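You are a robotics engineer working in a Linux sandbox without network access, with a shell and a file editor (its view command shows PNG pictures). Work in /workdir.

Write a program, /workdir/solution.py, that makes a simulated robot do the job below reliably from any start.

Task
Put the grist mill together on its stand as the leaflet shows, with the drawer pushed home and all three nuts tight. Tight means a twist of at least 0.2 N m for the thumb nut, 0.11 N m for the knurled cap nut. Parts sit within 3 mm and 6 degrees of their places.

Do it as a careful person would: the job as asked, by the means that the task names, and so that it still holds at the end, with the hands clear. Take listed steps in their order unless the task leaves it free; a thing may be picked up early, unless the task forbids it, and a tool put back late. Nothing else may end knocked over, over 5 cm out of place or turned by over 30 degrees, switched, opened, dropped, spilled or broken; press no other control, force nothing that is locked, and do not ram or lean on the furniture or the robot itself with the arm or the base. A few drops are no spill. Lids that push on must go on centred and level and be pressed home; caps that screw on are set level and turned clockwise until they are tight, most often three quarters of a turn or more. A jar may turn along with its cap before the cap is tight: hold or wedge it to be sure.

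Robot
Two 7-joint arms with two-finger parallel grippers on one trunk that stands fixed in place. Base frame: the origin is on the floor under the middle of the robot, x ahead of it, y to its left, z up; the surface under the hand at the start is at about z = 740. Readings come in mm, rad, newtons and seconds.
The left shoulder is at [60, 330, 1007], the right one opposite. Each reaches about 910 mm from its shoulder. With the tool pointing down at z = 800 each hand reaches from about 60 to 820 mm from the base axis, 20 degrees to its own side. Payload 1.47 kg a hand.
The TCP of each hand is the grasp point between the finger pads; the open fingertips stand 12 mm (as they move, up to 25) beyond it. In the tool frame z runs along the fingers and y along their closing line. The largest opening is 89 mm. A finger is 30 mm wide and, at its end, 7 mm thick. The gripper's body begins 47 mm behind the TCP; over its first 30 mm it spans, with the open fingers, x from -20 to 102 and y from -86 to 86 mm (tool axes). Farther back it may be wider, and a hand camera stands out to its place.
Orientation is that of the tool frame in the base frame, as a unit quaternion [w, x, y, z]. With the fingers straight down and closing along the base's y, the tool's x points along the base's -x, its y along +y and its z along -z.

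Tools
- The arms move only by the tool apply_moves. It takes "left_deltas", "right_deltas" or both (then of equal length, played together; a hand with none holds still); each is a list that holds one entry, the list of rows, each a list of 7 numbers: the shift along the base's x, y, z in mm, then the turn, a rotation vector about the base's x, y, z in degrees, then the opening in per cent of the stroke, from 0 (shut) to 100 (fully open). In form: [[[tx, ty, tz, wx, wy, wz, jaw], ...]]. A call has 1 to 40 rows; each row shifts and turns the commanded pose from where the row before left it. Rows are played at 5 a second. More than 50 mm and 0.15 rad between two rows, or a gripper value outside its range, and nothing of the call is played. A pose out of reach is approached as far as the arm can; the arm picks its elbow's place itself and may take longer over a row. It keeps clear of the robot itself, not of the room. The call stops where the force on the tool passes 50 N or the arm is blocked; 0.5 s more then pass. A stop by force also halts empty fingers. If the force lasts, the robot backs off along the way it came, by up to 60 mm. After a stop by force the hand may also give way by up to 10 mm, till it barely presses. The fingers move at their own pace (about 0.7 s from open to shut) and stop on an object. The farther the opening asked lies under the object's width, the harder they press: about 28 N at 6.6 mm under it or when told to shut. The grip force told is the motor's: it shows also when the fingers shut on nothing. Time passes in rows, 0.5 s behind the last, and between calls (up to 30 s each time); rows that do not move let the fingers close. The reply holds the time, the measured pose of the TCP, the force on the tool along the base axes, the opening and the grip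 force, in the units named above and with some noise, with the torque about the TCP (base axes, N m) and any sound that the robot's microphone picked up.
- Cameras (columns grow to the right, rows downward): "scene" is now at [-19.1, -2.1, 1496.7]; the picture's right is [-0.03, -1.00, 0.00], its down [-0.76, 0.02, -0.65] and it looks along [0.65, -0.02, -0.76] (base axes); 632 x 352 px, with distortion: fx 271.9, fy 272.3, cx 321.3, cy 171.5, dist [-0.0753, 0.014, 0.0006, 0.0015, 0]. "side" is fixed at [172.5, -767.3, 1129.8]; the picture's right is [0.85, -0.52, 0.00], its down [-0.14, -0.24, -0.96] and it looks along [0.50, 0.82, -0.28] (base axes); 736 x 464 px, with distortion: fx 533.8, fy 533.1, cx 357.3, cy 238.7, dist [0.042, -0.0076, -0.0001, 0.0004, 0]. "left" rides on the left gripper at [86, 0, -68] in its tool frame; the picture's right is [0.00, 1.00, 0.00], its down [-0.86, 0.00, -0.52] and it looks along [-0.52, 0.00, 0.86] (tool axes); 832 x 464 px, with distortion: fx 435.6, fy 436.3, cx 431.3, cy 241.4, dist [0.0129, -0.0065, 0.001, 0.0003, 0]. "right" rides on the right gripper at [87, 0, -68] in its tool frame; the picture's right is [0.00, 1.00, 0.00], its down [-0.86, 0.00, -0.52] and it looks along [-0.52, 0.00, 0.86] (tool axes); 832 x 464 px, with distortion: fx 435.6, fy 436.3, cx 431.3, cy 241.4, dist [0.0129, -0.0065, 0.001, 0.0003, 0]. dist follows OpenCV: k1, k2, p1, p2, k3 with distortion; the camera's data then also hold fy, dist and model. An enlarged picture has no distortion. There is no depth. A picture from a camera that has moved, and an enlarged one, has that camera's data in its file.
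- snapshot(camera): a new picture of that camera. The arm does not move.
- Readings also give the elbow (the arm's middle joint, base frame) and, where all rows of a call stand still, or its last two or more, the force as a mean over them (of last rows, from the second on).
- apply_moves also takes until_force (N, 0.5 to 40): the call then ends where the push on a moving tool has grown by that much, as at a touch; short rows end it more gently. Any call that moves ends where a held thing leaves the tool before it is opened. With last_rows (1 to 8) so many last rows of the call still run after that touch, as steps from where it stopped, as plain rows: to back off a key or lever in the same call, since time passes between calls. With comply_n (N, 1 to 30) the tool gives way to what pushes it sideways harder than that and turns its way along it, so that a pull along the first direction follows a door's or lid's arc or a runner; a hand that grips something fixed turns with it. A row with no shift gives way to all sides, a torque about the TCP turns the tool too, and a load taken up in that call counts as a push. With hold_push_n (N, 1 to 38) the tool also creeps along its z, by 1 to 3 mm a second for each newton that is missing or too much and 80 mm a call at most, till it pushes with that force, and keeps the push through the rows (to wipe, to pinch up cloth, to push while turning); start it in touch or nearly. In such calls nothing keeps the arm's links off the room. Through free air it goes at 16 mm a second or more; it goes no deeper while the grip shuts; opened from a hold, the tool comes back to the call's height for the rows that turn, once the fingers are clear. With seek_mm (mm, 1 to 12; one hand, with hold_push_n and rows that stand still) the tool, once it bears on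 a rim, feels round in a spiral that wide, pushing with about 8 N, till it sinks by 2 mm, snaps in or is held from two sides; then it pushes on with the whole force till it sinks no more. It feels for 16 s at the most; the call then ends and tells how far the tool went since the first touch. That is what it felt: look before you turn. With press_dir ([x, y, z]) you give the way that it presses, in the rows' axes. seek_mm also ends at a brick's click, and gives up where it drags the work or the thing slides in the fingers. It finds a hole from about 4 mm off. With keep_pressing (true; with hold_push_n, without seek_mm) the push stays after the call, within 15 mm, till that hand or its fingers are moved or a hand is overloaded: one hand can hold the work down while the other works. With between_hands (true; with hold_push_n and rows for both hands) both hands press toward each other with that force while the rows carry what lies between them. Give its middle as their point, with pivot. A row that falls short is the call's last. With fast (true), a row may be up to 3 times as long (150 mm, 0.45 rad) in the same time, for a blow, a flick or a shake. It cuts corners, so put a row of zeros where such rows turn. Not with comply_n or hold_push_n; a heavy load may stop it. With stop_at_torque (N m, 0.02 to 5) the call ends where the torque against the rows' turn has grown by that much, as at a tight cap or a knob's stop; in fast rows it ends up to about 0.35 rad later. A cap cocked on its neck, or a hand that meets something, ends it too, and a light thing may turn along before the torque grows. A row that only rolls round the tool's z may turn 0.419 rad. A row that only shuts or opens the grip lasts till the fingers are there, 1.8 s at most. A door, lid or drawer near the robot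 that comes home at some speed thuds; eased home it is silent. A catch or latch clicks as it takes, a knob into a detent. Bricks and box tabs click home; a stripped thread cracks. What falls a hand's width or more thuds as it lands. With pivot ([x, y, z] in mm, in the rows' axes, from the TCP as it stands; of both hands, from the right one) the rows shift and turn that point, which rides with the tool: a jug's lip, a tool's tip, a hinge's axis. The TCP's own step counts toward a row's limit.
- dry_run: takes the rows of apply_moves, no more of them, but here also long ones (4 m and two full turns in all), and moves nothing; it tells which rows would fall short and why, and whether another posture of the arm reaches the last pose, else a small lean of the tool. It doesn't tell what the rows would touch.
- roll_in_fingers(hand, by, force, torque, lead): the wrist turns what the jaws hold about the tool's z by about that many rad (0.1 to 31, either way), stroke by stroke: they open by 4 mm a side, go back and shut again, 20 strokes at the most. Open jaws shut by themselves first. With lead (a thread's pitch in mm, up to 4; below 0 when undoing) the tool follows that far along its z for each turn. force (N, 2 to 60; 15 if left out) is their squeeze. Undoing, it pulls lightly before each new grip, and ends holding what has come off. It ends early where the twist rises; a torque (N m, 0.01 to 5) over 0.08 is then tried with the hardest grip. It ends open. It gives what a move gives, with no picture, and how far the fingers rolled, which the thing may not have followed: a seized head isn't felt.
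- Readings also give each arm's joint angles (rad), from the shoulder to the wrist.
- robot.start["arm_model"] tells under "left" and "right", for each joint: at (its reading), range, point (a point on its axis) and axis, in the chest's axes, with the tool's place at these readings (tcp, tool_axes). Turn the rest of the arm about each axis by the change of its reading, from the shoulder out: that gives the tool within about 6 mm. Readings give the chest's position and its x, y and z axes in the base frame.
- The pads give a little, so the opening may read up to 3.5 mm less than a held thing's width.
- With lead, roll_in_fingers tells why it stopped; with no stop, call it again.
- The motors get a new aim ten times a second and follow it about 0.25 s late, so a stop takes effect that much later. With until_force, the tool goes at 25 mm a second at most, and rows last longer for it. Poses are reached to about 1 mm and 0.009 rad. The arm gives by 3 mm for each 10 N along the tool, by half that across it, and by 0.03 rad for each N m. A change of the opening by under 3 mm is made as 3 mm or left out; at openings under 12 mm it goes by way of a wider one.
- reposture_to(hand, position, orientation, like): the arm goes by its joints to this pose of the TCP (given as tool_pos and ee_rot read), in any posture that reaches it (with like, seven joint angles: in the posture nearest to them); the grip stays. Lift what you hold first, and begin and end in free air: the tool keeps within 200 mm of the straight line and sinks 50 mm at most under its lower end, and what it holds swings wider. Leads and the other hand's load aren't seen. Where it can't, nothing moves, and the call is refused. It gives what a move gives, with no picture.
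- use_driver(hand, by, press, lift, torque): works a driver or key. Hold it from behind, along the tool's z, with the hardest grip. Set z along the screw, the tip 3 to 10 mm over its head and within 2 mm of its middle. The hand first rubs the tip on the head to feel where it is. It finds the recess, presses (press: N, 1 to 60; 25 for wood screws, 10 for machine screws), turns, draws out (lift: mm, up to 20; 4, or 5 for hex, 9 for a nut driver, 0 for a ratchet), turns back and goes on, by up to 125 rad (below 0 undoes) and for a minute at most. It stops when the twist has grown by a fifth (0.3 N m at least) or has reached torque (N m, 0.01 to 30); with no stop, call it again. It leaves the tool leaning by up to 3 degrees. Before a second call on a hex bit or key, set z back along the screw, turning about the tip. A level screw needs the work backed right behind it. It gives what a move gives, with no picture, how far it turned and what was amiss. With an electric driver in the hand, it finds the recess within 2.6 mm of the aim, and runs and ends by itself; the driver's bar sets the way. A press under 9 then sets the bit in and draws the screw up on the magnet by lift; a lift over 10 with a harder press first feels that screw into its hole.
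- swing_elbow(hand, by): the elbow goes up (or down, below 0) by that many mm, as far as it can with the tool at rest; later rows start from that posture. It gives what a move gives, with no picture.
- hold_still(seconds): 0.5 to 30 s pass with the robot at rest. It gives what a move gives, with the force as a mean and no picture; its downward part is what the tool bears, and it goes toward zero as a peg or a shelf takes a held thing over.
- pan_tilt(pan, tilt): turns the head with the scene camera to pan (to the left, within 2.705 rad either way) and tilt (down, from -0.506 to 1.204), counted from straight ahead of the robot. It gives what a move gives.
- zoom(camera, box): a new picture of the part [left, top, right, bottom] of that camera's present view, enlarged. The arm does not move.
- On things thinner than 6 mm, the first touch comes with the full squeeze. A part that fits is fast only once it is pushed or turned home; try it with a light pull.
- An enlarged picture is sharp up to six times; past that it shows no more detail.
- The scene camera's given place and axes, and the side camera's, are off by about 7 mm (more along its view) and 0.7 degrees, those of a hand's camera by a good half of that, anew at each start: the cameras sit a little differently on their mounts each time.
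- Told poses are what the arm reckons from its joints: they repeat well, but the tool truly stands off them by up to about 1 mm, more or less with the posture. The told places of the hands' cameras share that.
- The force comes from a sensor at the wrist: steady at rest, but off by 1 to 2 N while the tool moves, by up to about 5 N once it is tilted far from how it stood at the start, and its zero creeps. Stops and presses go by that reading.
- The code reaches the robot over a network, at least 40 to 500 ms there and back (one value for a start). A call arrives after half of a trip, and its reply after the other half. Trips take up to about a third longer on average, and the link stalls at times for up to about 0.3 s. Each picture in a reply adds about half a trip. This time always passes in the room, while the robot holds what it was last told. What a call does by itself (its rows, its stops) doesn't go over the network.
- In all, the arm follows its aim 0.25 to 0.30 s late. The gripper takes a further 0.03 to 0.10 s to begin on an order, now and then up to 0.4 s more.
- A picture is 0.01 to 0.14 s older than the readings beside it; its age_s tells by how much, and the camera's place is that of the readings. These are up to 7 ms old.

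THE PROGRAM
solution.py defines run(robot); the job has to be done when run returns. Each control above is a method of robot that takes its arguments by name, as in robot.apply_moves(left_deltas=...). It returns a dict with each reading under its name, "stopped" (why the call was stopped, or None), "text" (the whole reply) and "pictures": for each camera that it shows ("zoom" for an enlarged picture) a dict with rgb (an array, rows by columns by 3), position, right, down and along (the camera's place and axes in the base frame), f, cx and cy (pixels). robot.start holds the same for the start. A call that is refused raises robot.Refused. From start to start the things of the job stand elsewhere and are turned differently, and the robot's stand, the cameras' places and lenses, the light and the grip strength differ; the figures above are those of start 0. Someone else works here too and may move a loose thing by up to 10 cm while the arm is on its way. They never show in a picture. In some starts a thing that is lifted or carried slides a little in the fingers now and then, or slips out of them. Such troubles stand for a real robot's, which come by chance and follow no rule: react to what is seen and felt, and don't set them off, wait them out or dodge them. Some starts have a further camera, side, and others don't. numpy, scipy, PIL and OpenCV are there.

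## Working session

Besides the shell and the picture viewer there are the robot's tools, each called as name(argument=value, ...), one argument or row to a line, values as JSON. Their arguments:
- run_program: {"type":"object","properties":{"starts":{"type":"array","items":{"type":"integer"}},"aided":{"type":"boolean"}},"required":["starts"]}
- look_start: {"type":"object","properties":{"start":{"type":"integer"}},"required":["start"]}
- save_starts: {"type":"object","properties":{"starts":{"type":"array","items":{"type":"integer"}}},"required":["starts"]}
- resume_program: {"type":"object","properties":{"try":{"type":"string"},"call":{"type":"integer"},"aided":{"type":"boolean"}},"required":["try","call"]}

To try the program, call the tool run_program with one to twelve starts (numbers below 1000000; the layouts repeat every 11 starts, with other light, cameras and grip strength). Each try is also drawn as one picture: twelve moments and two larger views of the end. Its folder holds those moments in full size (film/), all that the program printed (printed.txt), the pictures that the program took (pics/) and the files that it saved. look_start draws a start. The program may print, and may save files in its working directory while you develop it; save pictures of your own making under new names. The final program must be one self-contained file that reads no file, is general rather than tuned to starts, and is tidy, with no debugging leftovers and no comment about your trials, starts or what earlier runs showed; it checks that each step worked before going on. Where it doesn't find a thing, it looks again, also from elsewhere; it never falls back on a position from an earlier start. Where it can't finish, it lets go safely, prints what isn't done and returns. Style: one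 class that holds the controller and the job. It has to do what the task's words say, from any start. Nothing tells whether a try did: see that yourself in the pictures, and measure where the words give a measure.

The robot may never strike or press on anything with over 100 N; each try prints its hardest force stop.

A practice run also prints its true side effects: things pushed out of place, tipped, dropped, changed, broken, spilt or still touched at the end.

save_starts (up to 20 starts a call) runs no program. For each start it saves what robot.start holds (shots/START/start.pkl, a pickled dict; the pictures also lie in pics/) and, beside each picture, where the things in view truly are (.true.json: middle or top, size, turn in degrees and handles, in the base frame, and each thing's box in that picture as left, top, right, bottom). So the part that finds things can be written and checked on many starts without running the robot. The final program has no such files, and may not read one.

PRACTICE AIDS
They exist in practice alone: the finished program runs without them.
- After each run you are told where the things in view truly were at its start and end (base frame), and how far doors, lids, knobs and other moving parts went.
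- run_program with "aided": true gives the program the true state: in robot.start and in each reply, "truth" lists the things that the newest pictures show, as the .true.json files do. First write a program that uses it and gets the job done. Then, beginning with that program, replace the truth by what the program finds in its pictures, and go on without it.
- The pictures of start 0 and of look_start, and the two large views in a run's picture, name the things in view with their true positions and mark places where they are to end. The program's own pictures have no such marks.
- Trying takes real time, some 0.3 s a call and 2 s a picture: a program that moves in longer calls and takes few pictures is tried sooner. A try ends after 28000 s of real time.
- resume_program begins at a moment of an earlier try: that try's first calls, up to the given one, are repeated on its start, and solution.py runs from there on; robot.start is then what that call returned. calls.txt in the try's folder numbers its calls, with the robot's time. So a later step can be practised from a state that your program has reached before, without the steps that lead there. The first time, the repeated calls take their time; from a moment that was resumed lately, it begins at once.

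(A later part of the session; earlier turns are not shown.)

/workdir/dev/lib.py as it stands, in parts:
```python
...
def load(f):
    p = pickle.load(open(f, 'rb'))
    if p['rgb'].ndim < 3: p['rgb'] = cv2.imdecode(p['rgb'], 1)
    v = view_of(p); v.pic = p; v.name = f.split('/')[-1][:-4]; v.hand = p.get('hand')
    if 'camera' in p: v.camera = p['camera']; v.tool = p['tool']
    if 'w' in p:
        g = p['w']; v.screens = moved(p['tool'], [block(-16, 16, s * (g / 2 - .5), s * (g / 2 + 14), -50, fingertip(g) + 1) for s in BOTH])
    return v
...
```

```bash
cd /workdir; cat src/d_vision.py src/e_plan.py
```

```text
# ---------------------------------------------------------------- fitting models to pictures

def view_of(picture):
    """A picture without distortion, with its camera's pose and lens."""
    camera = shift(*picture["position"])
    camera[:3, :3] = Rotation.from_matrix(np.stack([picture[k] for k in ("right", "down", "along")], 1)).as_matrix()
    lens = np.array([[picture["f"], 0, picture["cx"]], [0, picture.get("fy", picture["f"]), picture["cy"]], [0, 0, 1]])
    rgb = np.ascontiguousarray(picture["rgb"])
    if "dist" in picture:
        rgb = cv2.undistort(rgb, lens, np.array(picture["dist"], float))
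    image = np.log(cv2.GaussianBlur(rgb.astype(np.float32), (0, 0), 0.9) + 25)
    return Record(rgb=rgb, image=image, lens=lens, camera=camera, screens=[], slopes={})


def project(view, points, camera=None):
    local = carry(inverse(view.camera if camera is None else camera), points) @ view.lens.T
    return local[..., :2] / np.maximum(local[..., 2:], 1.0)


def magnification(view, point):
    """Pixels per mm at a point."""
    return view.lens[0, 0] / max(30.0, (point - view.camera[:3, 3]) @ view.camera[:3, 2])


def on_plane(view, pixel, point, normal):
    """Where a pixel's ray meets the plane through a point."""
    ray = view.camera[:3, :3] @ np.linalg.solve(view.lens, [*pixel, 1.0])
    return view.camera[:3, 3] + ray * ((point - view.camera[:3, 3]) @ normal) / (ray @ normal)


def sample(image, pixels):
    flat = pixels.reshape(-1, 2).astype(np.float32)
    padded = np.resize(flat, (-(-len(flat) // 1000) * 1000, 2)).reshape(-1, 1000, 2)
    values = cv2.remap(image, padded, None, cv2.INTER_LINEAR, borderMode=cv2.BORDER_REPLICATE)
    return values.reshape(-1, image.shape[2])[:len(flat)].reshape(*pixels.shape[:-1], -1)


def hidden(solids, points, eye):
    """Which points the solids hide from the eye."""
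    rays = eye - points
    length = np.linalg.norm(rays, axis=1, keepdims=True)
    rays, blocked = rays / length, np.zeros(len(points), bool)
    for solid in solids:
        start, heading = (points - solid.pose[:3, 3]) @ solid.pose[:3, :3], rays @ solid.pose[:3, :3] + 1e-9
        crossings = np.stack([(side * solid.half - start) / heading for side in BOTH])
        enter = np.maximum(crossings.min(0).max(1), 0.8)
        leave = np.minimum(crossings.max(0).min(1), length[:, 0] - 30)
        near = np.flatnonzero((leave > enter) & ~blocked)
        steps = enter[near, None] + (leave - enter)[near, None] * np.linspace(0, 1, 24) ** 1.5
        blocked[near] = (distance([solid], points[near, None] + rays[near, None] * steps[..., None]) < -0.25).any(1)
    return blocked


def visible_edges(view, model, pose):
    """Place in the model's frame, pixel and image normal of each edge sample that the view shows."""
    eye = view.camera[:3, 3]
    samples = outline(model, carry(inverse(pose), eye))
    points = carry(pose, samples[:, :3])
    pixels = project(view, points)
    tangent = project(view, carry(pose, samples[:, :3] + 0.1 * samples[:, 3:])) - pixels
    normals = tangent[:, ::-1] * [1, -1] / (np.linalg.norm(tangent, axis=1, keepdims=True) + 1e-9)
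    shown = ((pixels > 6) & (pixels < np.array(view.image.shape[1::-1]) - 7)).all(1)
    shown[shown] = ~hidden(moved(pose, model.solids) + view.screens, points[shown], eye)
    return samples[shown, :3], pixels[shown], normals[shown]


def slopes(view, blur):
    """Each pixel's edge direction as a doubled angle, of length about one on any clear edge."""
    blur = 0.7 * 1.4 ** max(0, round(math.log(blur / 0.7, 1.4)))
    if blur not in view.slopes:
        smooth = cv2.GaussianBlur(view.image, (0, 0), blur)
        gx, gy = (cv2.Sobel(smooth, -1, dx, 1 - dx) * (blur + 0.7) / 4 for dx in (1, 0))
        xx, xy, yy = (gx * gx).sum(2), (gx * gy).sum(2), (gy * gy).sum(2)
        view.slopes[blur] = np.stack([xx - yy, 2 * xy], 2) / (xx + yy + 0.15 ** 2)[..., None]
    return view.slopes[blur]


def doubled(normals):
    return np.stack([normals[:, 0] ** 2 - normals[:, 1] ** 2, 2 * normals[:, 0] * normals[:, 1]], 1)


def search(view, model, poses, reach, normal=(0, 0, 1)):
    """The pose, slid by up to reach (mm) across the normal, whose edges agree best with the picture."""
    best = Record(pose=poses[0], score=-1.0)
    for pose in poses:
        points, pixels, normals = visible_edges(view, model, pose)
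        if len(points) < 12:
            continue
        middle = carry(pose, points.mean(0))
        stride = max(1.0, reach * magnification(view, middle) / 10)
        count = math.ceil(reach * magnification(view, middle) / stride)
        grid = np.stack(np.meshgrid(*[np.arange(-count, count + 1) * stride] * 2), -1).reshape(-1, 2)
        scores = np.einsum("gpk,pk->g", sample(slopes(view, 0.6 * stride), pixels + grid[:, None]), doubled(normals))
        if scores.max() / len(points) > best.score:
            goal = on_plane(view, project(view, middle) + grid[scores.argmax()], middle, np.array(normal))
            best = Record(pose=shift(*(goal - middle)) @ pose, score=scores.max() / len(points))
    return best.pose


def nearest_edges(view, pixels, normals, reach):
    """Offset and weight of the likeliest edge within reach (pixels) of each sample."""
    offsets = np.arange(-math.ceil(reach) - 1, math.ceil(reach) + 1.1, 0.5)
    along = normals[:, ::-1] * [1, -1]
    centres = pixels[:, None] + offsets[:, None] * normals[:, None]
    change = sum(sample(view.image, centres + (step * along + normals)[:, None])
                 - sample(view.image, centres + (step * along - normals)[:, None]) for step in (-2, 0, 2))
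    strength = np.linalg.norm(change, axis=-1) / 3
    before, middle, after = strength[:, :-2], strength[:, 1:-1], strength[:, 2:]
    peaks = np.where((middle >= before) & (middle > after), middle, 0)
    best = (np.sqrt(peaks) * np.exp(-(offsets[1:-1] / reach) ** 2)).argmax(1)
    rows = np.arange(len(pixels))
    a, b, c = before[rows, best], middle[rows, best], after[rows, best]
    found = offsets[1:-1][best] + 0.25 * np.clip((a - c) / np.minimum(a - 2 * b + c, -1e-6), -1, 1)
    return found, np.clip((peaks[rows, best] - 0.03) / 0.09, 0, 1)


def least_squares(residuals, start, weights, scale, prior):
    """Robust Gauss-Newton; prior holds each unknown's spread about zero."""
    values, prior = np.array(start, float), np.maximum(prior, 1e-4)
    for _ in range(4):
        now = residuals(values)
        jacobian = np.stack([(residuals(values + 0.01 * unit) - now) / 0.01 for unit in np.eye(len(values))], 1)
        trust = weights / (1 + (now / scale) ** 2) ** 2
        normal = jacobian.T @ (jacobian * trust[:, None]) + np.diag(prior ** -2.0)
        values -= np.linalg.solve(normal, jacobian.T @ (trust * now) + values * prior ** -2.0)
    return values


def nudge(values):
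    return shift(*values[:3]) @ spin(values[3:])


def misfit(view, match, pose, camera=None):
    """How far (mm) each matched edge sample lies beside its edge."""
    return ((project(view, carry(pose, match.points), camera) - match.pixels) * match.normals).sum(1) / match.scale


def refine(view, model, pose, spread, frame=None, reaches=(1.5, 1.0, 0.6, 0.4)):
    """Lay the model on the picture's edges, moving it about a frame by about the spread (three mm, three degrees).

    Returns the pose, the share of its edges that the picture bears out, and the matched samples.
    """
    frame = pose if frame is None else frame
    inner, values = inverse(frame) @ pose, np.zeros(6)
    for reach in reaches:
        points, pixels, normals = visible_edges(view, model, pose)
        if len(points) < 12:
            return Record(pose=pose, score=0.0, points=points)
        scale = magnification(view, carry(pose, points.mean(0)))
        span = max(2.0, reach * scale)
        offsets, weights = nearest_edges(view, pixels, normals, span)
        match = Record(points=points, pixels=pixels + offsets[:, None] * normals, normals=normals, scale=scale,
                       weights=weights * 20 / len(points) / (0.08 + 0.15 / scale) ** 2)
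        values = least_squares(lambda v: misfit(view, match, frame @ nudge(v) @ inner), values,
                               match.weights, span / scale / 2, spread)
        pose = frame @ nudge(values) @ inner
    match.pose, match.values = pose, values
    match.score = float(np.mean(weights * np.exp(-(misfit(view, match, pose) / (0.25 + 0.7 / scale)) ** 2)))
    return match


# ---------------------------------------------------------------- the hand's shape and the room it needs

FULL_OPENING = 89.0
CAMERA_IN_TOOL = shift(86.5, 0, -67.5) @ spin([0, -31.15, 0]) @ turn(90)
MARGINS = (0, 2, 4, 7, 11, 16, 24)
MAP_CORNER, MAP_SIZE = np.array([100, -950]), (1100, 1750)
LINK_RADIUS = 55


def fingertip(width):
    """How far the fingertips stand beyond the TCP."""
    return math.sqrt(55 ** 2 - (width / 2 - 8.5) ** 2) - 29.6


def fingers(width, tip):
    half = width / 2
    return [block(-15, 15, s * half, s * (half + thick), tip - back, tip - front)
            for s in BOTH for thick, front, back in ((7, 0, 10), (13, 10, 40))]


def hand_body(width):
    tip, half = fingertip(width), width / 2
    links = [block(-across, across, s * inner, s * outer, tip - back, tip - front) for s in BOTH
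             for across, inner, outer, front, back in ((15, half + 4, half + 24, 37, 72), (8, half + 20, half + 40, 48, 85),
                                                       (8, 45, half + 50, 58, 105))]
    return links + [block(-23, 30, -52, 52, -80, -47), block(-37, 37, -52, 52, -150, -80), tube(-260, -150, 42),
                    block(-56, -32, -17, 17, -120, -83), block(82, 112, -14, 14, -98, -66),
                    block(36, 62, -7, 7, -128, -102), block(62, 90, -7, 7, -112, -86)]


@functools.lru_cache(maxsize=None)
def hand_points(width, shut_to):
    """Points on the hand; the fourth column is 0 for those that may come close to what lies under them."""
    return np.vstack([np.insert(skin(fingers(width, fingertip(shut_to)), 6), 3, 0, 1),
                      np.insert(skin(hand_body(width), 11), 3, 1, 1)])


def grip_pose(grip, lean):
    """The tool in the part's frame, with the middle of the pads' lowest stretch on the grip's point."""
    sin, cos = math.sin(math.radians(abs(lean))), math.cos(math.radians(lean))
    rise = grip.point[2] - grip.floor
    across = min(30, rise / max(sin, 1e-9)) / 2
    on_pad = shift(np.sign(lean) * (15 - across), 0, fingertip(grip.width) - (rise - across * sin) / cos)
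    return shift(*grip.point) @ hand_down(grip.yaw, lean) @ inverse(on_pad)


def viewpoint(point, yaw, lean, reach):
    """The tool pose from which its camera looks at a point from that far away."""
    pose = hand_down(yaw, lean)
    return shift(*(point - carry(pose @ CAMERA_IN_TOOL, [0, 0, reach]))) @ pose


def terrain(solids):
    """Maps of the height of the solids over the table, widened by each margin and by the arm's links."""
    heights = np.zeros(MAP_SIZE, np.uint8)
    skins = [(skin([solid], 5 if solid.radii is not None else 1e3), solid) for solid in solids]
    for points, solid in sorted(skins, key=lambda pair: pair[0][:, 2].max()):
        top = int(np.clip(points[:, 2].max() - TABLE + 0.3, 0, 255))
        corners = np.round((points[:, :2] - MAP_CORNER)[:, ::-1]).astype(np.int32)
        if solid.radii is not None and solid.radii[1].min() > 20 and solid.pose[2, 2] > 0.99:
            outer, inner = solid.radii[0].max(), solid.radii[1].min()
            centre = np.round((solid.pose[:2, 3] - MAP_CORNER)[::-1]).astype(int)
            cv2.circle(heights, tuple(map(int, centre)), round((outer + inner) / 2), top, round(outer - inner))
        else:
            cv2.fillConvexPoly(heights, cv2.convexHull(corners), top)
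    maps = [heights]
    for growth in np.diff(MARGINS):
        maps.append(cv2.dilate(maps[-1], cv2.getStructuringElement(cv2.MORPH_ELLIPSE, (2 * growth + 1,) * 2)))
    return maps + [cv2.dilate(maps[-1], np.ones((2 * (LINK_RADIUS - MARGINS[-1]) + 1,) * 2, np.uint8))]


def map_cells(points):
    x, y = (np.clip(points[..., k] - MAP_CORNER[k] + 0.5, 0, MAP_SIZE[k] - 1).astype(int) for k in (0, 1))
    return x * MAP_SIZE[1] + y


def hand_clearance(maps, wall, tools, points):
    """For each tool pose, the widest margin that its points keep from the terrain and the wall; -1 if they touch."""
    world = points[:, :3] @ tools[:, :3, :3].transpose(0, 2, 1) + tools[:, None, :3, 3]
    cells, height, beside = map_cells(world), world[..., 2] - TABLE, wall - 8 - world[..., 1].max(1)
    clearance = np.full(len(tools), -1)
    for margin, heights in zip(MARGINS, maps):
        clearance[(height - margin * points[:, 3] > heights.ravel()[cells]).all(1) & (beside > margin)] = margin
    return clearance


def arm_clearance(maps, wall, arm, joints):
    """For each row of joint angles, how far the elbow, forearm and wrist stay from the terrain and the wall."""
    _, points, axes = forward(arm, joints)
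    elbow, wrist = points[:, 3], points[:, 5]
    centres = np.stack([point + side * reach * axis for side in BOTH for point, axis, reach in (
        (elbow, axes[:, 3], 55), ((elbow + wrist) / 2, axes[:, 3], 30), (wrist, axes[:, 5], 42))], 1)
    above = centres[..., 2] - TABLE - maps[-1].ravel()[map_cells(centres)]
    return np.minimum(above, wall - centres[..., 1]).min(1) - LINK_RADIUS


def posture_cost(joints):
    """How near the arm is to being stretched out or to the end of its wrist roll."""
    roll = np.abs(joints[:, 6])
    return 10 * np.maximum(0.8 - joints[:, 3], 0) + 4 * np.maximum(roll - 2.6, 0) + np.where(roll > 2.96, np.inf, 0)


def clearance_cost(clearance):
    return np.where(clearance < 2, np.inf, np.interp(clearance, (2, 4, 7, 11, 16), (9, 4, 1.5, 0.4, 0)))
```

```bash
cd /workdir; cat src/g_mill.py
```

```text
# ---------------------------------------------------------------- the robot and the job

LEANS = (0, -10, 10, -20, 20, -30, 30, -37, -42, 37, -48, 43, -55)
HOVER = 60.0
STAND_VIEWS = ((90, -31, 330), (135, 0, 155), (180, -31, 260), (225, 0, 155), (270, -15, 300), (315, 0, 155), (20, 10, 170))
ON_TABLE = np.array([3, 3, 0, 0, 0, 3.0])


class Mill:
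    def __init__(self, robot):
        self.robot = robot
        self.readings = robot.start
        self.arms = {hand: arm_from(robot.start["arm_model"][hand], robot.start) for hand in SIDES}
        self.lenses = {hand: Record(size=np.array(picture["rgb"].shape[1::-1]), f=picture["f"],
                                    centre=np.array([picture["cx"], picture["cy"]]))
                       for hand, picture in robot.start["pictures"].items() if hand in SIDES}
        self.mounts = {hand: np.eye(4) for hand in SIDES}
        self.offsets = {hand: np.zeros(3) for hand in SIDES}
        self.aims = {hand: self.tool(hand) for hand in SIDES}
        self.jaws = {hand: FULL_OPENING for hand in SIDES}
        self.held = {hand: None for hand in SIDES}
        self.stand = None
        self.fixtures = []
        self.loose = []
        self.fitted = {}

    # ------------------------------------------------------------ readings and motion

    def call(self, control, **arguments):
        reply = getattr(self.robot, control)(**arguments)
        if "left_tool_pos" in reply:
            self.readings = reply
        return reply

    def tool(self, hand):
        w, x, y, z = self.readings[hand + "_ee_rot"]
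        pose = shift(*(self.readings[hand + "_tool_pos"] + self.offsets[hand]))
        pose[:3, :3] = Rotation.from_quat([x, y, z, w]).as_matrix()
        return pose

    def joints(self, hand):
        return np.array(self.readings[hand + "_joint angles"], float)

    def opening(self, hand):
        return self.readings[hand + "_gripper_width"]

    def force(self, hand):
        return np.array(self.readings[hand + "_ft_force"], float)

    def play(self, hand, rows, **options):
        """Play rows of shifts and turns with the jaws as last set; returns why the call stopped, if it did."""
        jaw = 100 * self.jaws[hand] / FULL_OPENING
        rows = [[*map(float, row), jaw] for row in rows]
        return self.call("apply_moves", **{hand + "_deltas": [rows]}, **options)["stopped"]

    def move(self, hand, target, stride=20.0, **options):
        """Go straight to a pose; returns why the hand stopped short of it, if it did."""
        start = self.aims[hand]
        way = np.r_[target[:3, 3] - start[:3, 3], rotation_between(start, target)]
        count = min(40, math.ceil(max(np.linalg.norm(way[:3]) / stride, np.linalg.norm(way[3:]) / 7, 1)))
        stopped = self.play(hand, [way / count] * count, **options)
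        tool = self.tool(hand)
        if not stopped:
            self.aims[hand] = target
        elif "on the row's line" in stopped and np.linalg.norm(way[:3]) > 1:
            part = way * ((tool[:3, 3] - start[:3, 3]) @ way[:3]) / (way[:3] @ way[:3])
            self.aims[hand] = shift(*(start[:3, 3] + part[:3])) @ spin(part[3:]) @ shift(*-start[:3, 3]) @ start
        else:
            self.aims[hand] = tool
        return stopped

    def rise(self, hand, height, **options):
        return self.move(hand, shift(z=height) @ self.aims[hand], **options)

    def set_jaws(self, hand, width):
        self.jaws[hand] = float(np.clip(width, 0, FULL_OPENING))
        self.play(hand, [np.zeros(6)])

    def wall(self):
        return self.stand[1, 3] + WALL

    def solids(self, without=None):
        things = [part for part in self.loose + list(self.fitted.values()) if part is not without]
        return (moved(self.stand, STAND.solids + FURNITURE) + self.fixtures
                + [solid for part in things for solid in moved(part.pose, part.kind.solids)])

    def route(self, hand, goal):
        """Postures by way of which the arm gets to the goal with the most room for the least travel."""
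        arm, start, load = self.arms[hand], self.joints(hand), self.held[hand]
        maps = terrain(self.solids() + [block(0, 1300, -1000, 900, TABLE, TABLE + 30)])
        points = hand_points(*[min(FULL_OPENING, round(self.opening(hand)))] * 2)
        if load:
            points = np.vstack([points, np.insert(skin(moved(load.in_hand, load.kind.solids), 8), 3, 1, 1)])

        def cost(a, b):
            ends = forward(arm, [a, b])[0]
            length = np.linalg.norm(ends[0, :3, 3] - ends[1, :3, 3]) + 90 * np.abs(a - b).max()
            path = np.linspace(a, b, int(length / 18) + 3)[1:-1]
            room = np.minimum(hand_clearance(maps, self.wall(), forward(arm, path)[0], points),
                              arm_clearance(maps, self.wall(), arm, path))
            return 100 + length + np.interp(room, (-1, *MARGINS), (1e5, 1e4, 900, 400, 150, 50, 10, 0)).sum()

        def lifted(joints):
            tool = forward(arm, joints)[0][0]
            inward = (arm.points[0] - tool[:3, 3]) * [1, 1, 0]
            poses = np.array([shift(*(share * inward)) @ shift(z=up) @ tool for share, up in (
                (0, 50), (0, 120), (0, 200), (0.15, 40), (0.15, 150), (0.3, 240))])
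            found, reached = solve(arm, poses, [joints] * len(poses))
            return list(found[reached & (np.abs(found[:, 6]) < 3)])

        direct = cost(start, goal)
        if direct < 1000:
            return [goal]
        firsts = [(0, [])] + [(cost(start, via), [via]) for via in lifted(start)]
        lasts = [(0, [])] + [(cost(via, goal), [via]) for via in lifted(goal)]
        total, vias = min(((a + b + cost((first or [start])[0], (last or [goal])[0]), first + last)
                           for a, first in firsts for b, last in lasts), key=lambda way: way[0])
        if total > 3e4:
            raise RuntimeError("there is no clear way for the arm")
        return vias + [goal]

    def reposture(self, hand, joints, splits=2):
        tool = forward(self.arms[hand], joints)[0][0]
        x, y, z, w = Rotation.from_matrix(tool[:3, :3]).as_quat().tolist()
        try:
            stopped = self.call("reposture_to", hand=hand, position=(tool[:3, 3] - self.offsets[hand]).tolist(),
                                orientation=[w, x, y, z], like=joints.tolist())["stopped"]
        except self.robot.Refused as refusal:
            if not splits:
                raise RuntimeError(f"the arm can't go there ({refusal})")
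            self.reposture(hand, (self.joints(hand) + joints) / 2, splits - 1)
            return self.reposture(hand, joints, splits - 1)
        self.aims[hand] = self.tool(hand) if stopped else tool
        if stopped:
            raise RuntimeError(stopped)

    def travel(self, hand, goal):
        for joints in self.route(hand, goal):
            self.reposture(hand, joints)

    def park(self, hand):
        rest = postures(self.arms[hand], shift(400, SIDES[hand] * 330, 1090) @ hand_down(180, -20))[0][0]
        if np.abs(self.joints(hand) - rest).max() > 0.3:
            self.travel(hand, rest)

    def take_turn(self, hand):
        """Send the other arm out of the way."""
        self.park("left" if hand == "right" else "right")

    # ------------------------------------------------------------ planning

    def best_stance(self, hand, maps, tools, points, lift):
        """Of some tool poses, the one with the most room and the easiest reach from a posture that far above it."""
        arm, best = self.arms[hand], Record(cost=np.inf)
        costs = clearance_cost(hand_clearance(maps, self.wall(), tools, points))
        free = np.flatnonzero(np.isfinite(costs))
        for swivel in (0, 0.5, -0.5, 1.0, -1.0) if len(free) else ():
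            if best.cost <= costs.min() + abs(swivel):
                break
            high, reached = postures(arm, shift(z=lift) @ tools[free], swivel)
            low, also = solve(arm, tools[free], high, 12)
            room = np.minimum(*(arm_clearance(maps, self.wall(), arm, joints) for joints in (high, low)))
            total = (costs[free] + np.maximum(posture_cost(high), posture_cost(low)) + abs(swivel)
                     + clearance_cost((room - 8) / 2) + np.where(reached & also, 0, np.inf))
            k = total.argmin()
            if total[k] < best.cost:
                best = Record(cost=total[k], index=free[k], joints=high[k])
        return best

    def plan(self, part, goal, lift, leans=LEANS, hands=SIDES):
        """The best hand and grip to carry a part to a goal, which it enters from that far above; None if none does."""
        maps, kind, best = terrain(self.solids(part)), part.kind, None
        turns = np.array([turn(angle) for angle in range(0, 360, kind.period or 15)])
        for lean, grip in itertools.product(leans, kind.grips):
            base = abs(lean) / 12 + (lean > 0)
            if best and base > best.cost:
                continue
            pose, width = grip_pose(grip, lean), min(FULL_OPENING, round(grip.width + 14))
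            points = hand_points(width, grip.width)
            if distance(kind.solids, carry(pose, points[:, :3])).min() < 0.3:
                continue
            for hand in hands:
                pick = self.best_stance(hand, maps, part.pose @ turns @ pose, points, HOVER)
                if not np.isfinite(pick.cost):
                    continue
                put = self.best_stance(hand, maps, goal @ turns @ pose, points, lift)
                cost = base + pick.cost + put.cost
                if cost < (best.cost if best else np.inf):
                    best = Record(cost=cost, hand=hand, part=part, grip=grip, pose=pose, width=width, lean=lean,
                                  pick=pick.joints, turn=turns[pick.index], put=put.joints, goal=goal @ turns[put.index])
        return best

    # ------------------------------------------------------------ looking

    def look(self, hand, point=None, radius=None):
        """A picture from a hand's camera, enlarged round a point if one is given."""
        self.call("hold_still", seconds=0.5)
        if point is None:
            picture = self.call("snapshot", camera=hand)["pictures"][hand]
        else:
            lens = self.lenses[hand]
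            *across, depth = carry(inverse(self.tool(hand) @ CAMERA_IN_TOOL @ self.mounts[hand]), point)
            half = lens.size * np.clip(lens.f * radius / depth / lens.size[1], 1 / 12, 0.498)
            middle = np.clip(lens.centre + lens.f * np.array(across) / depth, half, lens.size - half)
            box = np.r_[middle - half, middle + half].astype(int).tolist()
            picture = self.call("zoom", camera=hand, box=box)["pictures"]["zoom"]
        view, gap = view_of(picture), self.opening(hand)
        view.tool = view.camera @ inverse(CAMERA_IN_TOOL)
        view.tool[:3, 3] = self.tool(hand)[:3, 3]
        view.camera = view.tool @ CAMERA_IN_TOOL @ self.mounts[hand]
        view.screens = moved(view.tool, [block(-16, 16, s * (gap / 2 - 0.5), s * (gap / 2 + 14), -50,
                                               fingertip(gap) + 1) for s in BOTH])
        return view

    def face(self, hand, point, angles):
        """Bring a hand's camera to the easiest of some (yaw, lean, reach) from which it looks at a point."""
        tools = np.array([viewpoint(point, *angle) for angle in angles])
        points = hand_points(*[min(FULL_OPENING, round(self.opening(hand)))] * 2)
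        stance = self.best_stance(hand, terrain(self.solids()), tools, points, 0)
        if np.isfinite(stance.cost):
            self.take_turn(hand)
            self.travel(hand, stance.joints)
        return np.isfinite(stance.cost)

    def calibrate(self):
        """Find how each camera sits on its hand, and where the stand is, from views of the stand from all sides."""
        sights = []
        for index, hand in enumerate(SIDES):
            self.set_jaws(hand, 0)
            for yaw, lean, reach in STAND_VIEWS:
                middle = carry(self.stand, [0, 0, 20])
                if self.face(hand, middle, [(SIDES[hand] * (yaw + more), lean, reach) for more in (0, 20, -20, 40, -40)]):
                    view = self.look(hand, middle, 125)
                    start = search(view, STAND, [self.stand], 14)
                    match = refine(view, STAND, start, [5, 5, 8, 1, 1, 2], reaches=(5, 3, 2, 1.2, 0.7, 0.5))
                    if match.score > 0.45:
                        sights.append((index, view, match))
        if min(sum(index == sight[0] for sight in sights) for index in (0, 1)) < 3:
            raise RuntimeError("the stand isn't seen well enough")

        def stand(values):
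            return self.stand @ upright(values[0], values[1], 0, values[2])

        def residuals(values):
            hands = values[3:].reshape(2, 9)
            return np.concatenate([misfit(view, match, stand(values), shift(*hands[k, 6:]) @ view.camera @ nudge(hands[k, :6]))
                                   for k, view, match in sights])

        values, weights = np.zeros(21), np.concatenate([match.weights for _, _, match in sights]) / 10
        for scale in (10, 1.5, 0.5):
            values = least_squares(residuals, values, weights, scale, [20, 20, 5] + 2 * [4, 4, 8, 0.5, 0.5, 0.5, 1, 1, 1.5])
        self.stand = stand(values)
        for hand, found in zip(SIDES, values[3:].reshape(2, 9)):
            self.mounts[hand], self.offsets[hand] = nudge(found[:6]), found[6:]
            self.aims[hand] = shift(*found[6:]) @ self.aims[hand]
```

```bash
cd /workdir; cat src/h_job.py; for f in dev/wrap.py dev/exp1.py dev/exp4.py dev/exp5.py dev/exp6.py dev/lib.py dev/state.sh; do echo "#### $f"; cat $f; done
```

```text
    def inspect(self, hand, part, reach=6):
        """Fit a part that should stand at about its pose, in an enlarged picture."""
        middle, radius = extent(part.kind, part.pose)
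        view = self.look(hand, middle, radius + reach + 3)
        view.screens += self.solids(part)
        start = search(view, part.kind, [part.pose @ turn(a) for a in ((-6, 0, 6) if part.kind.period else (0,))], reach)
        return refine(view, part.kind, start, ON_TABLE * [1, 1, 1, 1, 1, part.kind.period > 0])

    def check_load(self, hand, view):
        """Find how the held part sits in the fingers now."""
        load = self.held[hand]
        pose, frame = view.tool @ load.in_hand, view.tool.copy()
        frame[:3, 3] = carry(pose, load.grip.point)
        still = refine(view, load.kind, pose, [0.15, 0.3, 0.15, 0.3, 0.3, 0.5], frame)
        slid = refine(view, load.kind, pose, [3, 0.3, 3, 0.3, 5, 0.5], frame, (4, 2.5, 1.5, 1, 0.6, 0.4))
        print("   load still %.2f" % still.score, getattr(still, "values", 0), "slid %.2f" % slid.score, getattr(slid, "values", 0))
        load.in_hand = inverse(view.tool) @ (slid if slid.score > still.score + 0.12 else still).pose

    def take_aim(self, hand, goal):
        """The goal on the stand as it lies in the same picture as the held part."""
        view, load = self.look(hand), self.held[hand]
        view.screens += [solid for part in self.fitted.values() for solid in moved(part.pose, part.kind.solids)]
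        self.check_load(hand, view)
        view.screens += moved(view.tool @ load.in_hand, load.kind.solids)
        stand = refine(view, STAND, self.stand, [1, 1, 0, 0, 0, 0.1])
        print("   stand %.2f" % stand.score, getattr(stand, "values", 0), len(stand.points))
        return stand.pose @ inverse(self.stand) @ goal if stand.score > 0.4 else goal

    # ------------------------------------------------------------ handling

    def fetch(self, plan):
        hand, part = plan.hand, plan.part
        self.take_turn(hand)
        self.set_jaws(hand, plan.width)
        self.travel(hand, plan.pick)
        part.pose = part.pose @ plan.turn
        seen = self.inspect(hand, part)
        print("   seen %.2f" % seen.score, fmt(inverse(part.pose) @ seen.pose))
        part.pose = seen.pose
        target = part.pose @ plan.pose
        self.move(hand, shift(z=HOVER - 10) @ target)
        if self.move(hand, target, until_force=6):
            raise RuntimeError("something is in the way of the fingers")
        self.set_jaws(hand, 0)
        view = self.look(hand)
        gripped = refine(view, part.kind, search(view, part.kind, [part.pose], 3), ON_TABLE * [1, 1, 1, 1, 1, part.kind.period > 0])
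        in_hand = inverse(view.tool) @ gripped.pose
        print("   gripped %.2f" % gripped.score, fmt(inverse(part.pose) @ gripped.pose), "in hand", carry(in_hand, plan.grip.point) - carry(inverse(plan.pose), plan.grip.point))
        self.loose = [other for other in self.loose if other is not part]
        self.held[hand] = Record(kind=part.kind, in_hand=in_hand, grip=plan.grip)
        if self.rise(hand, HOVER, until_force=12):
            raise RuntimeError("the part is caught")

    def bring(self, hand, pose, **options):
        """Move the held part straight to a pose."""
        return self.move(hand, pose @ inverse(self.held[hand].in_hand), **options)

    def load_pose(self, hand):
        return self.tool(hand) @ self.held[hand].in_hand

    def let_go(self, hand, height):
        width = self.held[hand].grip.width
        self.set_jaws(hand, width + 6)
        self.held[hand] = None
        self.rise(hand, 12, until_force=8)
        self.set_jaws(hand, width + 14)
        self.rise(hand, height - 12, until_force=8)

    def free_spots(self, part):
        """Places near a part where it can stand with room round it."""
        taken = terrain(self.solids(part) + moved(self.stand, [DRAWER_LANE]))[0] > 0
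        room = cv2.distanceTransform((~taken).astype(np.uint8), cv2.DIST_L2, 3).ravel()
        middle, radius = extent(part.kind, part.pose)
        spots = np.array([(x, y) for x in range(360, 601, 20) for y in range(-440, int(self.wall()) - 180, 20)])
        costs = np.hypot(*(spots - middle[:2]).T) + 12 * np.maximum(radius + 55 - room[map_cells(spots)], 0)
        for _ in range(4):
            spot = spots[costs.argmin()]
            yield shift(*(spot - middle[:2]), TABLE - part.pose[2, 3]) @ part.pose
            costs[np.hypot(*(spots - spot).T) < 90] = np.inf

    def set_aside(self, part):
        plan = next(filter(None, (self.plan(part, spot, HOVER) for spot in self.free_spots(part))), None)
        if not plan:
            raise RuntimeError("there is no way to move a part")
        self.fetch(plan)
        self.travel(plan.hand, plan.put)
        self.bring(plan.hand, shift(z=-3) @ plan.goal, until_force=5)
        x, y, _ = self.load_pose(plan.hand)[:3, 3]
        self.loose.append(Record(kind=part.kind, pose=upright(x, y, TABLE, yaw_of(plan.goal))))
        self.let_go(plan.hand, HOVER)

    def clear_lane(self):
        lane = moved(self.stand, [DRAWER_LANE])
        for part in list(self.loose):
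            if part.kind is not DRAWER and distance(lane, carry(part.pose, skin(part.kind.solids, 5))).min() < 0:
                self.set_aside(part)

    def choose(self, step, **options):
        goal, lift = self.stand @ step.seat @ step.short, step.free + 15 - step.short[2, 3] if step.free else HOVER
        plans = [self.plan(part, goal, lift, **options) for part in self.loose if part.kind is step.kind]
        return min(filter(None, plans), key=lambda plan: plan.cost, default=None)

    def slide_in_drawer(self, step):
        self.clear_lane()
        plan = self.choose(step)
        hand, seat = plan.hand, self.stand @ step.seat
        self.fetch(plan)
        above = seat @ shift(-104, 0, 45) @ inverse(self.held[hand].in_hand)
        self.travel(hand, solve(self.arms[hand], above[None], [plan.put])[0][0])
        seat = self.take_aim(hand, seat)
        self.bring(hand, seat @ shift(-104, 0, 40))
        if self.bring(hand, seat @ shift(-104, 0, 1.2), until_force=6):
            raise RuntimeError("something lies before the drawer's slot")
        self.bring(hand, seat @ shift(-48, 0, 1.2), until_force=8)
        print("   AT", fmt(inverse(seat) @ self.load_pose(hand)))
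        self.let_go(hand, 50)
        self.set_jaws(hand, 0)
        push = seat @ shift(-82, 0, 14 + fingertip(0)) @ hand_down()
        self.move(hand, shift(-58, 0, 50) @ push)
        self.move(hand, shift(-58, 0, 0) @ push, until_force=6)
        for force in (10, 20, 30):
            self.move(hand, shift(10) @ push, stride=5, until_force=force)
            print("   pushed to", fmt(inverse(push) @ self.tool(hand)))
        self.move(hand, shift(-15) @ push)
        self.rise(hand, 70)
        self.fitted[step.name] = Record(kind=DRAWER, pose=seat)

    def drop_in(self, step):
        plan = self.choose(step)
        hand = plan.hand
        print("PLAN", step.name, hand, "lean", plan.lean, "cost %.1f" % plan.cost)
        self.fetch(plan)
        self.travel(hand, plan.put)
        seat = self.take_aim(hand, plan.goal @ inverse(step.short))
        end = step.short[2, 3] if step.short[2, 3] > 5 else -3

        def height():
            print("   AT", fmt(inverse(seat) @ self.load_pose(hand)))
            return self.load_pose(hand)[2, 3] - seat[2, 3]

        self.bring(hand, shift(z=step.free + 8) @ seat)
        for _ in range(4):
            self.bring(hand, shift(z=end) @ seat, stride=5, until_force=7)
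            if height() < max(end, 0) + 1.5:
                break
            self.look(hand)
            self.play(hand, [np.zeros(6)] * 3, hold_push_n=10, seek_mm=3, press_dir=[0, 0, -1])
            self.aims[hand] = self.tool(hand)
            if height() < max(end, 0) + 1.5:
                break
        else:
            raise RuntimeError("it doesn't go in")
        part = self.fitted[step.name] = Record(kind=step.kind, pose=seat)
        self.let_go(hand, max(30, step.free + 5 - max(end, 0)))
        after = self.inspect(hand, part, 3)
        print("   after %.2f" % after.score, fmt(inverse(seat) @ after.pose))
#### dev/wrap.py


import pickle, time, os
np.set_printoptions(precision=2, suppress=True, linewidth=200)
def fmt(T): return '%s rot%s' % (T[:3, 3].round(2), rotation_between(np.eye(4), T).round(2))


class Dev(Mill):
    n = 0
    verbose = True
    tag = ''
    truth = []

    def call(self, control, **a):
        try:
            r = Mill.call(self, control, **a)
        except self.robot.Refused as e:
            print('REFUSED', control, e); raise
        self.n += 1
        h = a.get('hand') or a.get('camera') or ('left' if 'left_deltas' in a else 'right')
        if control in ('snapshot', 'zoom'):
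            self.last_picture = list(r['pictures'].values())[0]
            if 'truth' in r: self.truth = r['truth']
        elif self.verbose and control not in ('hold_still', 'dry_run', 'pan_tilt'):
            rows = a.get(h + '_deltas', [[]])[0]
            opts = {k: v for k, v in a.items() if 'deltas' not in k and k not in ('hand', 'position', 'orientation', 'like')}
            print('#%d t%.0f %s %s%s %s -> %s w%.1f F%s M%s j7 %.2f %s' % (self.n, r['time_s'], control[:5], h[0], np.sum(rows, 0)[:6].round(1) if rows else '', opts or '', self.tool(h)[:3, 3].round(1), r[h + '_gripper_width'], r[h + '_ft_force'], r[h + '_moment'], r[h + '_joint angles'][6], (r['stopped'] or '').replace('the force on the tool changed by as much as was asked; the commanded pose now lies on the row\'s line, as far along as the tool got', 'TOUCH')))
            extra = [l for l in r['text'].split('\n') if not l.startswith(('left_', 'right_', 'time_s', 'chest', 'head', 'stopped', 'stops so far')) and 'joints allow' not in l and l.strip()]
            if extra: print('     TEXT', extra)
        return r

    def look(self, hand, *a, **k):
        view = Mill.look(self, hand, *a, **k)
        pic = dict(self.last_picture); pic['rgb'] = cv2.imencode('.png', pic['rgb'])[1]
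        pickle.dump(dict(pic, hand=hand, tool=view.tool, camera=view.camera, w=self.opening(hand), mount=self.mounts[hand], stand=self.stand, truth=self.truth,
                         held=self.held[hand] and self.held[hand].in_hand), open('%04d_%s.pkl' % (self.n, self.tag.replace(' ', '_')), 'wb'))
        print('#%d look %s %s' % (self.n, hand, self.tag))
        return view

    def checkpoint(self, name):
        self.call('hold_still', seconds=0.5)
        kinds = [v for v in globals().values() if isinstance(v, Record) and hasattr(v, 'edges')]
        pack = lambda p: {**vars(p), 'kind': next(i for i, k in enumerate(kinds) if k is p.kind)}
        state = dict(vars(self)); state.pop('robot'); state.pop('last_picture', None); state.pop('readings'); state.pop('truth', None)
        state['loose'] = [pack(p) for p in self.loose]; state['fitted'] = {n: pack(p) for n, p in self.fitted.items()}
        state['held'] = {h: p and pack(p) for h, p in self.held.items()}
        pickle.dump(state, open('state_%04d_%s.pk' % (self.n, name.replace(' ', '_')), 'wb'))


def restore(robot, cls=Dev):
    import base64
    m = cls.__new__(cls); m.__dict__.update(pickle.loads(base64.b64decode(STATE))); m.robot = robot; m.readings = robot.start
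    kinds = [v for v in globals().values() if isinstance(v, Record) and hasattr(v, 'edges')]
    unpack = lambda d: Record(**{**d, 'kind': kinds[d['kind']]})
    m.loose = [unpack(d) for d in m.loose]; m.fitted = {n: unpack(d) for n, d in m.fitted.items()}
    m.held = {h: d and unpack(d) for h, d in m.held.items()}
    return m
#### dev/exp1.py


KNOWN = [(DRAWER,569.2,255.5,0,-69.7),(SIEVE,719.8,437.9,0,0),(BUSH,494.7,-315.7,0,0),(BUSH,771.5,-145.5,0,0),(SPINDLE,732.3,-344.8,8,5.7),(CONE,554.2,-318.6,0,-1.6),(WORM,482.1,-73.5,0,37.8),
 (HOUSING,681.5,131.1,0,6.2),(RING,455.5,190.3,0,7.6),(HOPPER,693.1,265,0,0),(SLEEVE,726.2,-285.1,8,0),(SLEEVE,721,-235.4,8,0),(BAR,671.2,-300.7,16,-84.3),(NUT,538.2,-87.3,0,0),(NUT,879.5,-283.5,0,0),(CRANK,462.3,48.4,0,78.8),(CAP,493.7,-225.5,0,0)]

def setup(m):
    m.stand = upright(628.75,-29.4,797.8)
    m.mounts = {'left': nudge([-0.29,-1.26,8.89,0.12,0.19,0.25]), 'right': nudge([-0.35,2.23,-3.46,-0.15,-0.15,-0.14])}
    m.loose = [Record(kind=k, pose=upright(x,y,TABLE+z,a)) for k,x,y,z,a in KNOWN]
    m.fixtures = moved(upright(671.4,-300.6,TABLE,-84.3), RACK)
#### dev/exp4.py


def show(m, key=''):
    print('   TRUTH', [(t['name'], t['centre'], t['yaw'], t['tilt'], t['foot_top_z']) for t in m.truth if abs(t['centre'][0] - m.stand[0, 3]) < 60 and abs(t['centre'][1] - m.stand[1, 3]) < 80 and key in t['name']])


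def setup0(m):
    setup(m); m.stand = upright(628.49, -29.91, 798)
    m.mounts = {'left': nudge([-2.19,-2.42,9.34,-.06,.18,.08]), 'right': nudge([.03,1.33,-3.61,-.32,-.16,-.17])}
    m.offsets = {'left': np.array([-.29,.16,1.78]), 'right': np.array([.29,-.16,-.22])}
    m.aims = {h: m.tool(h) for h in SIDES}
#### dev/exp5.py


def run(robot):
    m = Dev(robot); setup0(m)
    m.tag = 'drawer'; m.slide_in_drawer(LEAFLET[0]); m.look('left'); m.look('right'); show(m)
    for st in LEAFLET[1:12]:
        m.tag = st.name; m.drop_in(st); show(m, st.name.split()[-1])
    pickle.dump([(name, p.pose) for name, p in m.fitted.items()], open('fitted.pk', 'wb'))
    print([(p.pose[:3, 3], yaw_of(p.pose)) for p in m.loose])
#### dev/exp6.py


def tighten(m, hand, seat, lead, torque):
    for k in range(8):
        r = m.call('roll_in_fingers', hand=hand, by=14, force=15, torque=torque, lead=lead)
        print("   AT", fmt(inverse(seat) @ m.load_pose(hand)))
        m.aims[hand] = m.tool(hand); m.jaws[hand] = m.opening(hand)
        m.look(hand); show(m, 'nut'); show(m, 'crank')
        if r['stopped']: break
        t = m.tool(hand); m.move(hand, shift(seat[0, 3], seat[1, 3], t[2, 3]) @ hand_down(yaw_of(t) + 180))


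def again(m, hand, st):
    seat = m.stand @ st.seat; pose = grip_pose(st.kind.grips[0], 0); part = m.fitted[st.name]
    tools = np.array([seat @ turn(a) @ pose for a in range(0, 360, 15)])
    stance = m.best_stance(hand, terrain(m.solids(part)), tools, hand_points(40, 26), 40)
    m.take_turn(hand); m.set_jaws(hand, 40); m.travel(hand, stance.joints)
    return tools[stance.index], pose, seat


def run(robot):
    m = restore(robot); m.aims = {h: m.tool(h) for h in SIDES}
    for st, up in ((LEAFLET[13], 4), (LEAFLET[12], 0)):
        m.tag = st.name
        tool, pose, seat = again(m, 'right', st); m.move('right', shift(z=up) @ tool, until_force=5)
        m.held['right'] = Record(kind=st.kind, in_hand=inverse(pose), grip=st.kind.grips[0])
        tighten(m, 'right', seat, 1.25, 0.33); m.held['right'] = None; m.rise('right', 45)
    m.checkpoint('nuts')
    st = LEAFLET[15]; st.seat = upright(0, 0, 118, 150); m.tag = 'crank'
    m.drop_in(st); show(m, 'crank'); m.checkpoint('crank')
    st = LEAFLET[16]; m.tag = 'cap'; hand, holder = 'right', 'left'
    plan = m.choose(st, leans=(0,), hands=(hand,)); m.fetch(plan); m.park(hand)
    crank = m.fitted['crank']
    tools = np.array([crank.pose @ shift(70, 0, 27) @ hand_down(a, -85) @ shift(z=-16) for a in (0, 15, -15)])
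    back = tools @ shift(z=-70)
    stance = m.best_stance(holder, terrain(m.solids(crank)), back, hand_points(60, 26), 0)
    print('stance', stance)
    m.set_jaws(holder, 60); m.travel(holder, stance.joints); m.look(holder)
    m.move(holder, tools[stance.index], until_force=5); m.set_jaws(holder, 26); m.look(holder)
    m.checkpoint('holding')
    m.travel(hand, plan.put)
    seat = m.take_aim(hand, plan.goal)
    m.bring(hand, shift(z=st.free + 8) @ seat)
    m.bring(hand, seat, stride=3, until_force=4); print("   AT", fmt(inverse(seat) @ m.load_pose(hand))); m.look(hand); show(m, 'cap')
    tighten(m, hand, seat, 1.0, 0.2); m.held[hand] = None; m.fitted[st.name] = Record(kind=CAP, pose=seat)
    m.checkpoint('capped')
    m.set_jaws(holder, 60); m.move(holder, back[stance.index]); m.park(holder)
    m.look(hand); show(m, 'crank')
    m.call('roll_in_fingers', hand=hand, by=math.pi, force=15); m.aims[hand] = m.tool(hand); m.jaws[hand] = m.opening(hand)
    m.rise(hand, 60); m.look(hand); show(m)
#### dev/lib.py
import glob, sys, pickle, time, json, os, re
exec(compile(''.join(open(f).read() for f in sorted(glob.glob('/workdir/src/[a-y]_*.py'))), '/tmp/all.py', 'exec'))
open('/tmp/all.py', 'w').write(''.join(open(f).read() for f in sorted(glob.glob('/workdir/src/[a-y]_*.py'))))
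from PIL import Image
np.set_printoptions(precision=2, suppress=True, linewidth=200)
def fmt(T): return '%s rot%s' % (T[:3, 3].round(2), rotation_between(np.eye(4), T).round(2))
def load(f):
    p = pickle.load(open(f, 'rb'))
    if p['rgb'].ndim < 3: p['rgb'] = cv2.imdecode(p['rgb'], 1)
    v = view_of(p); v.pic = p; v.name = f.split('/')[-1][:-4]; v.hand = p.get('hand')
    if 'camera' in p: v.camera = p['camera']; v.tool = p['tool']
    if 'w' in p:
        g = p['w']; v.screens = moved(p['tool'], [block(-16, 16, s * (g / 2 - .5), s * (g / 2 + 14), -50, fingertip(g) + 1) for s in BOTH])
    return v
def overlay(v, items, crop=None, size=None, colours=((0,255,0),(255,0,255),(0,200,255))):
    im = v.rgb.astype(float); im = (255 * np.clip(im / np.percentile(im, 99), 0, 1) ** 0.7).astype(np.uint8).copy()
    P = [visible_edges(v, m, pose)[1] for m, pose in items]; A = np.array([[1., 0, 0], [0, 1, 0]])
    if crop:
        px = np.vstack(P) if P else []
        c, r = ((px.max(0) + px.min(0)) / 2, (px.max(0) - px.min(0)).max() / 2 * 1.15 + 20) if len(px) else (np.array(im.shape[1::-1]) / 2, 232)
        k = crop / 2 / r; A = np.array([[k, 0, crop / 2 - c[0] * k], [0, k, crop / 2 - c[1] * k]]); size = (crop, crop)
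    elif size: A = A * size[0] / im.shape[1]
    if size:
        if A[0,0] < .8: im = cv2.GaussianBlur(im, (0,0), .4 / A[0,0])
        im = cv2.warpAffine(im, A, size, flags=cv2.INTER_LINEAR)
    for i, px in enumerate(P):
        for p in px @ A[:, :2].T + A[:, 2]: cv2.circle(im, (int(p[0] * 16), int(p[1] * 16)), 12, colours[i % len(colours)], -1, cv2.LINE_AA, 4)
    im = im.copy(); cv2.putText(im, getattr(v, 'name', ''), (4, 14), 0, 0.45, (255, 255, 0), 1)
    return im
def sheet(ims, cols, out='/workdir/v/a.png'):
    H = max(i.shape[0] for i in ims); W = max(i.shape[1] for i in ims)
    ims = [np.pad(i, ((0, H - i.shape[0]), (0, W - i.shape[1]), (0, 0))) for i in ims]
    while len(ims) % cols: ims.append(ims[0] * 0)
    Image.fromarray(np.vstack([np.hstack(ims[i:i + cols]) for i in range(0, len(ims), cols)])).save(out)
KINDS = dict(drawer=DRAWER, sieve=SIEVE, bush=BUSH, spindle=SPINDLE, cone=CONE, worm=WORM, housing=HOUSING, ring=RING, hopper=HOPPER, sleeve=SLEEVE, bar=BAR, cap=CAP, nut=NUT, crank=CRANK)
def kind_of(name): return next(k for n, k in KINDS.items() if n in name)
def name_of(kind): return next(n for n, k in KINDS.items() if k is kind)
#### dev/state.sh
#!/bin/bash
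python3 -c "
import base64,sys
print('\n\nSTATE =', repr(base64.b64encode(open('$1','rb').read())))" > /workdir/dev/state.py
```

View /workdir/start0/pics/000_scene.png

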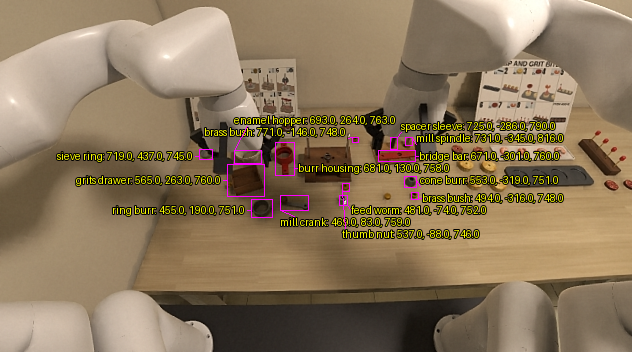

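```bash
cd /workdir; ls runs; ls runs/007_start0 runs/015_start0 | head -80; python3 -c "
import json
for t in json.load(open('shots/0/pics/000_scene.true.json')): print(t)
" | cut -c1-400 | head -40
```

```text
002_start0
003_start0
004_start0
005_start0
006_start0
007_start0
007_start1
007_start10
007_start2
007_start3
007_start4
007_start5
007_start6
007_start7
007_start8
007_start9
009_start0
010_start0
011_start0
012_start0
013_start0
014_start0
015_start0
runs/007_start0:
calls.txt
film
film.png
pics
printed.txt
solution.py
sv_left0.pkl
sv_left1.pkl
sv_left2.pkl
sv_left3.pkl
sv_right0.pkl
sv_right1.pkl
sv_right2.pkl
sv_right3.pkl

runs/015_start0:
0446_right_thumb_nut.pkl
0450_right_thumb_nut.pkl
0457_left_thumb_nut.pkl
0464_crank.pkl
0469_crank.pkl
0474_crank.pkl
0482_crank.pkl
0488_cap.pkl
0493_cap.pkl
0499_cap.pkl
0503_cap.pkl
0507_cap.pkl
0511_cap.pkl
0514_cap.pkl
0518_cap.pkl
0522_cap.pkl
0526_cap.pkl
0532_cap.pkl
0536_cap.pkl
calls.txt
film
film.png
pics
printed.txt
solution.py
state_0459_nuts.pk
state_0483_crank.pk
state_0504_holding.pk
state_0527_capped.pk
time_s
things
```

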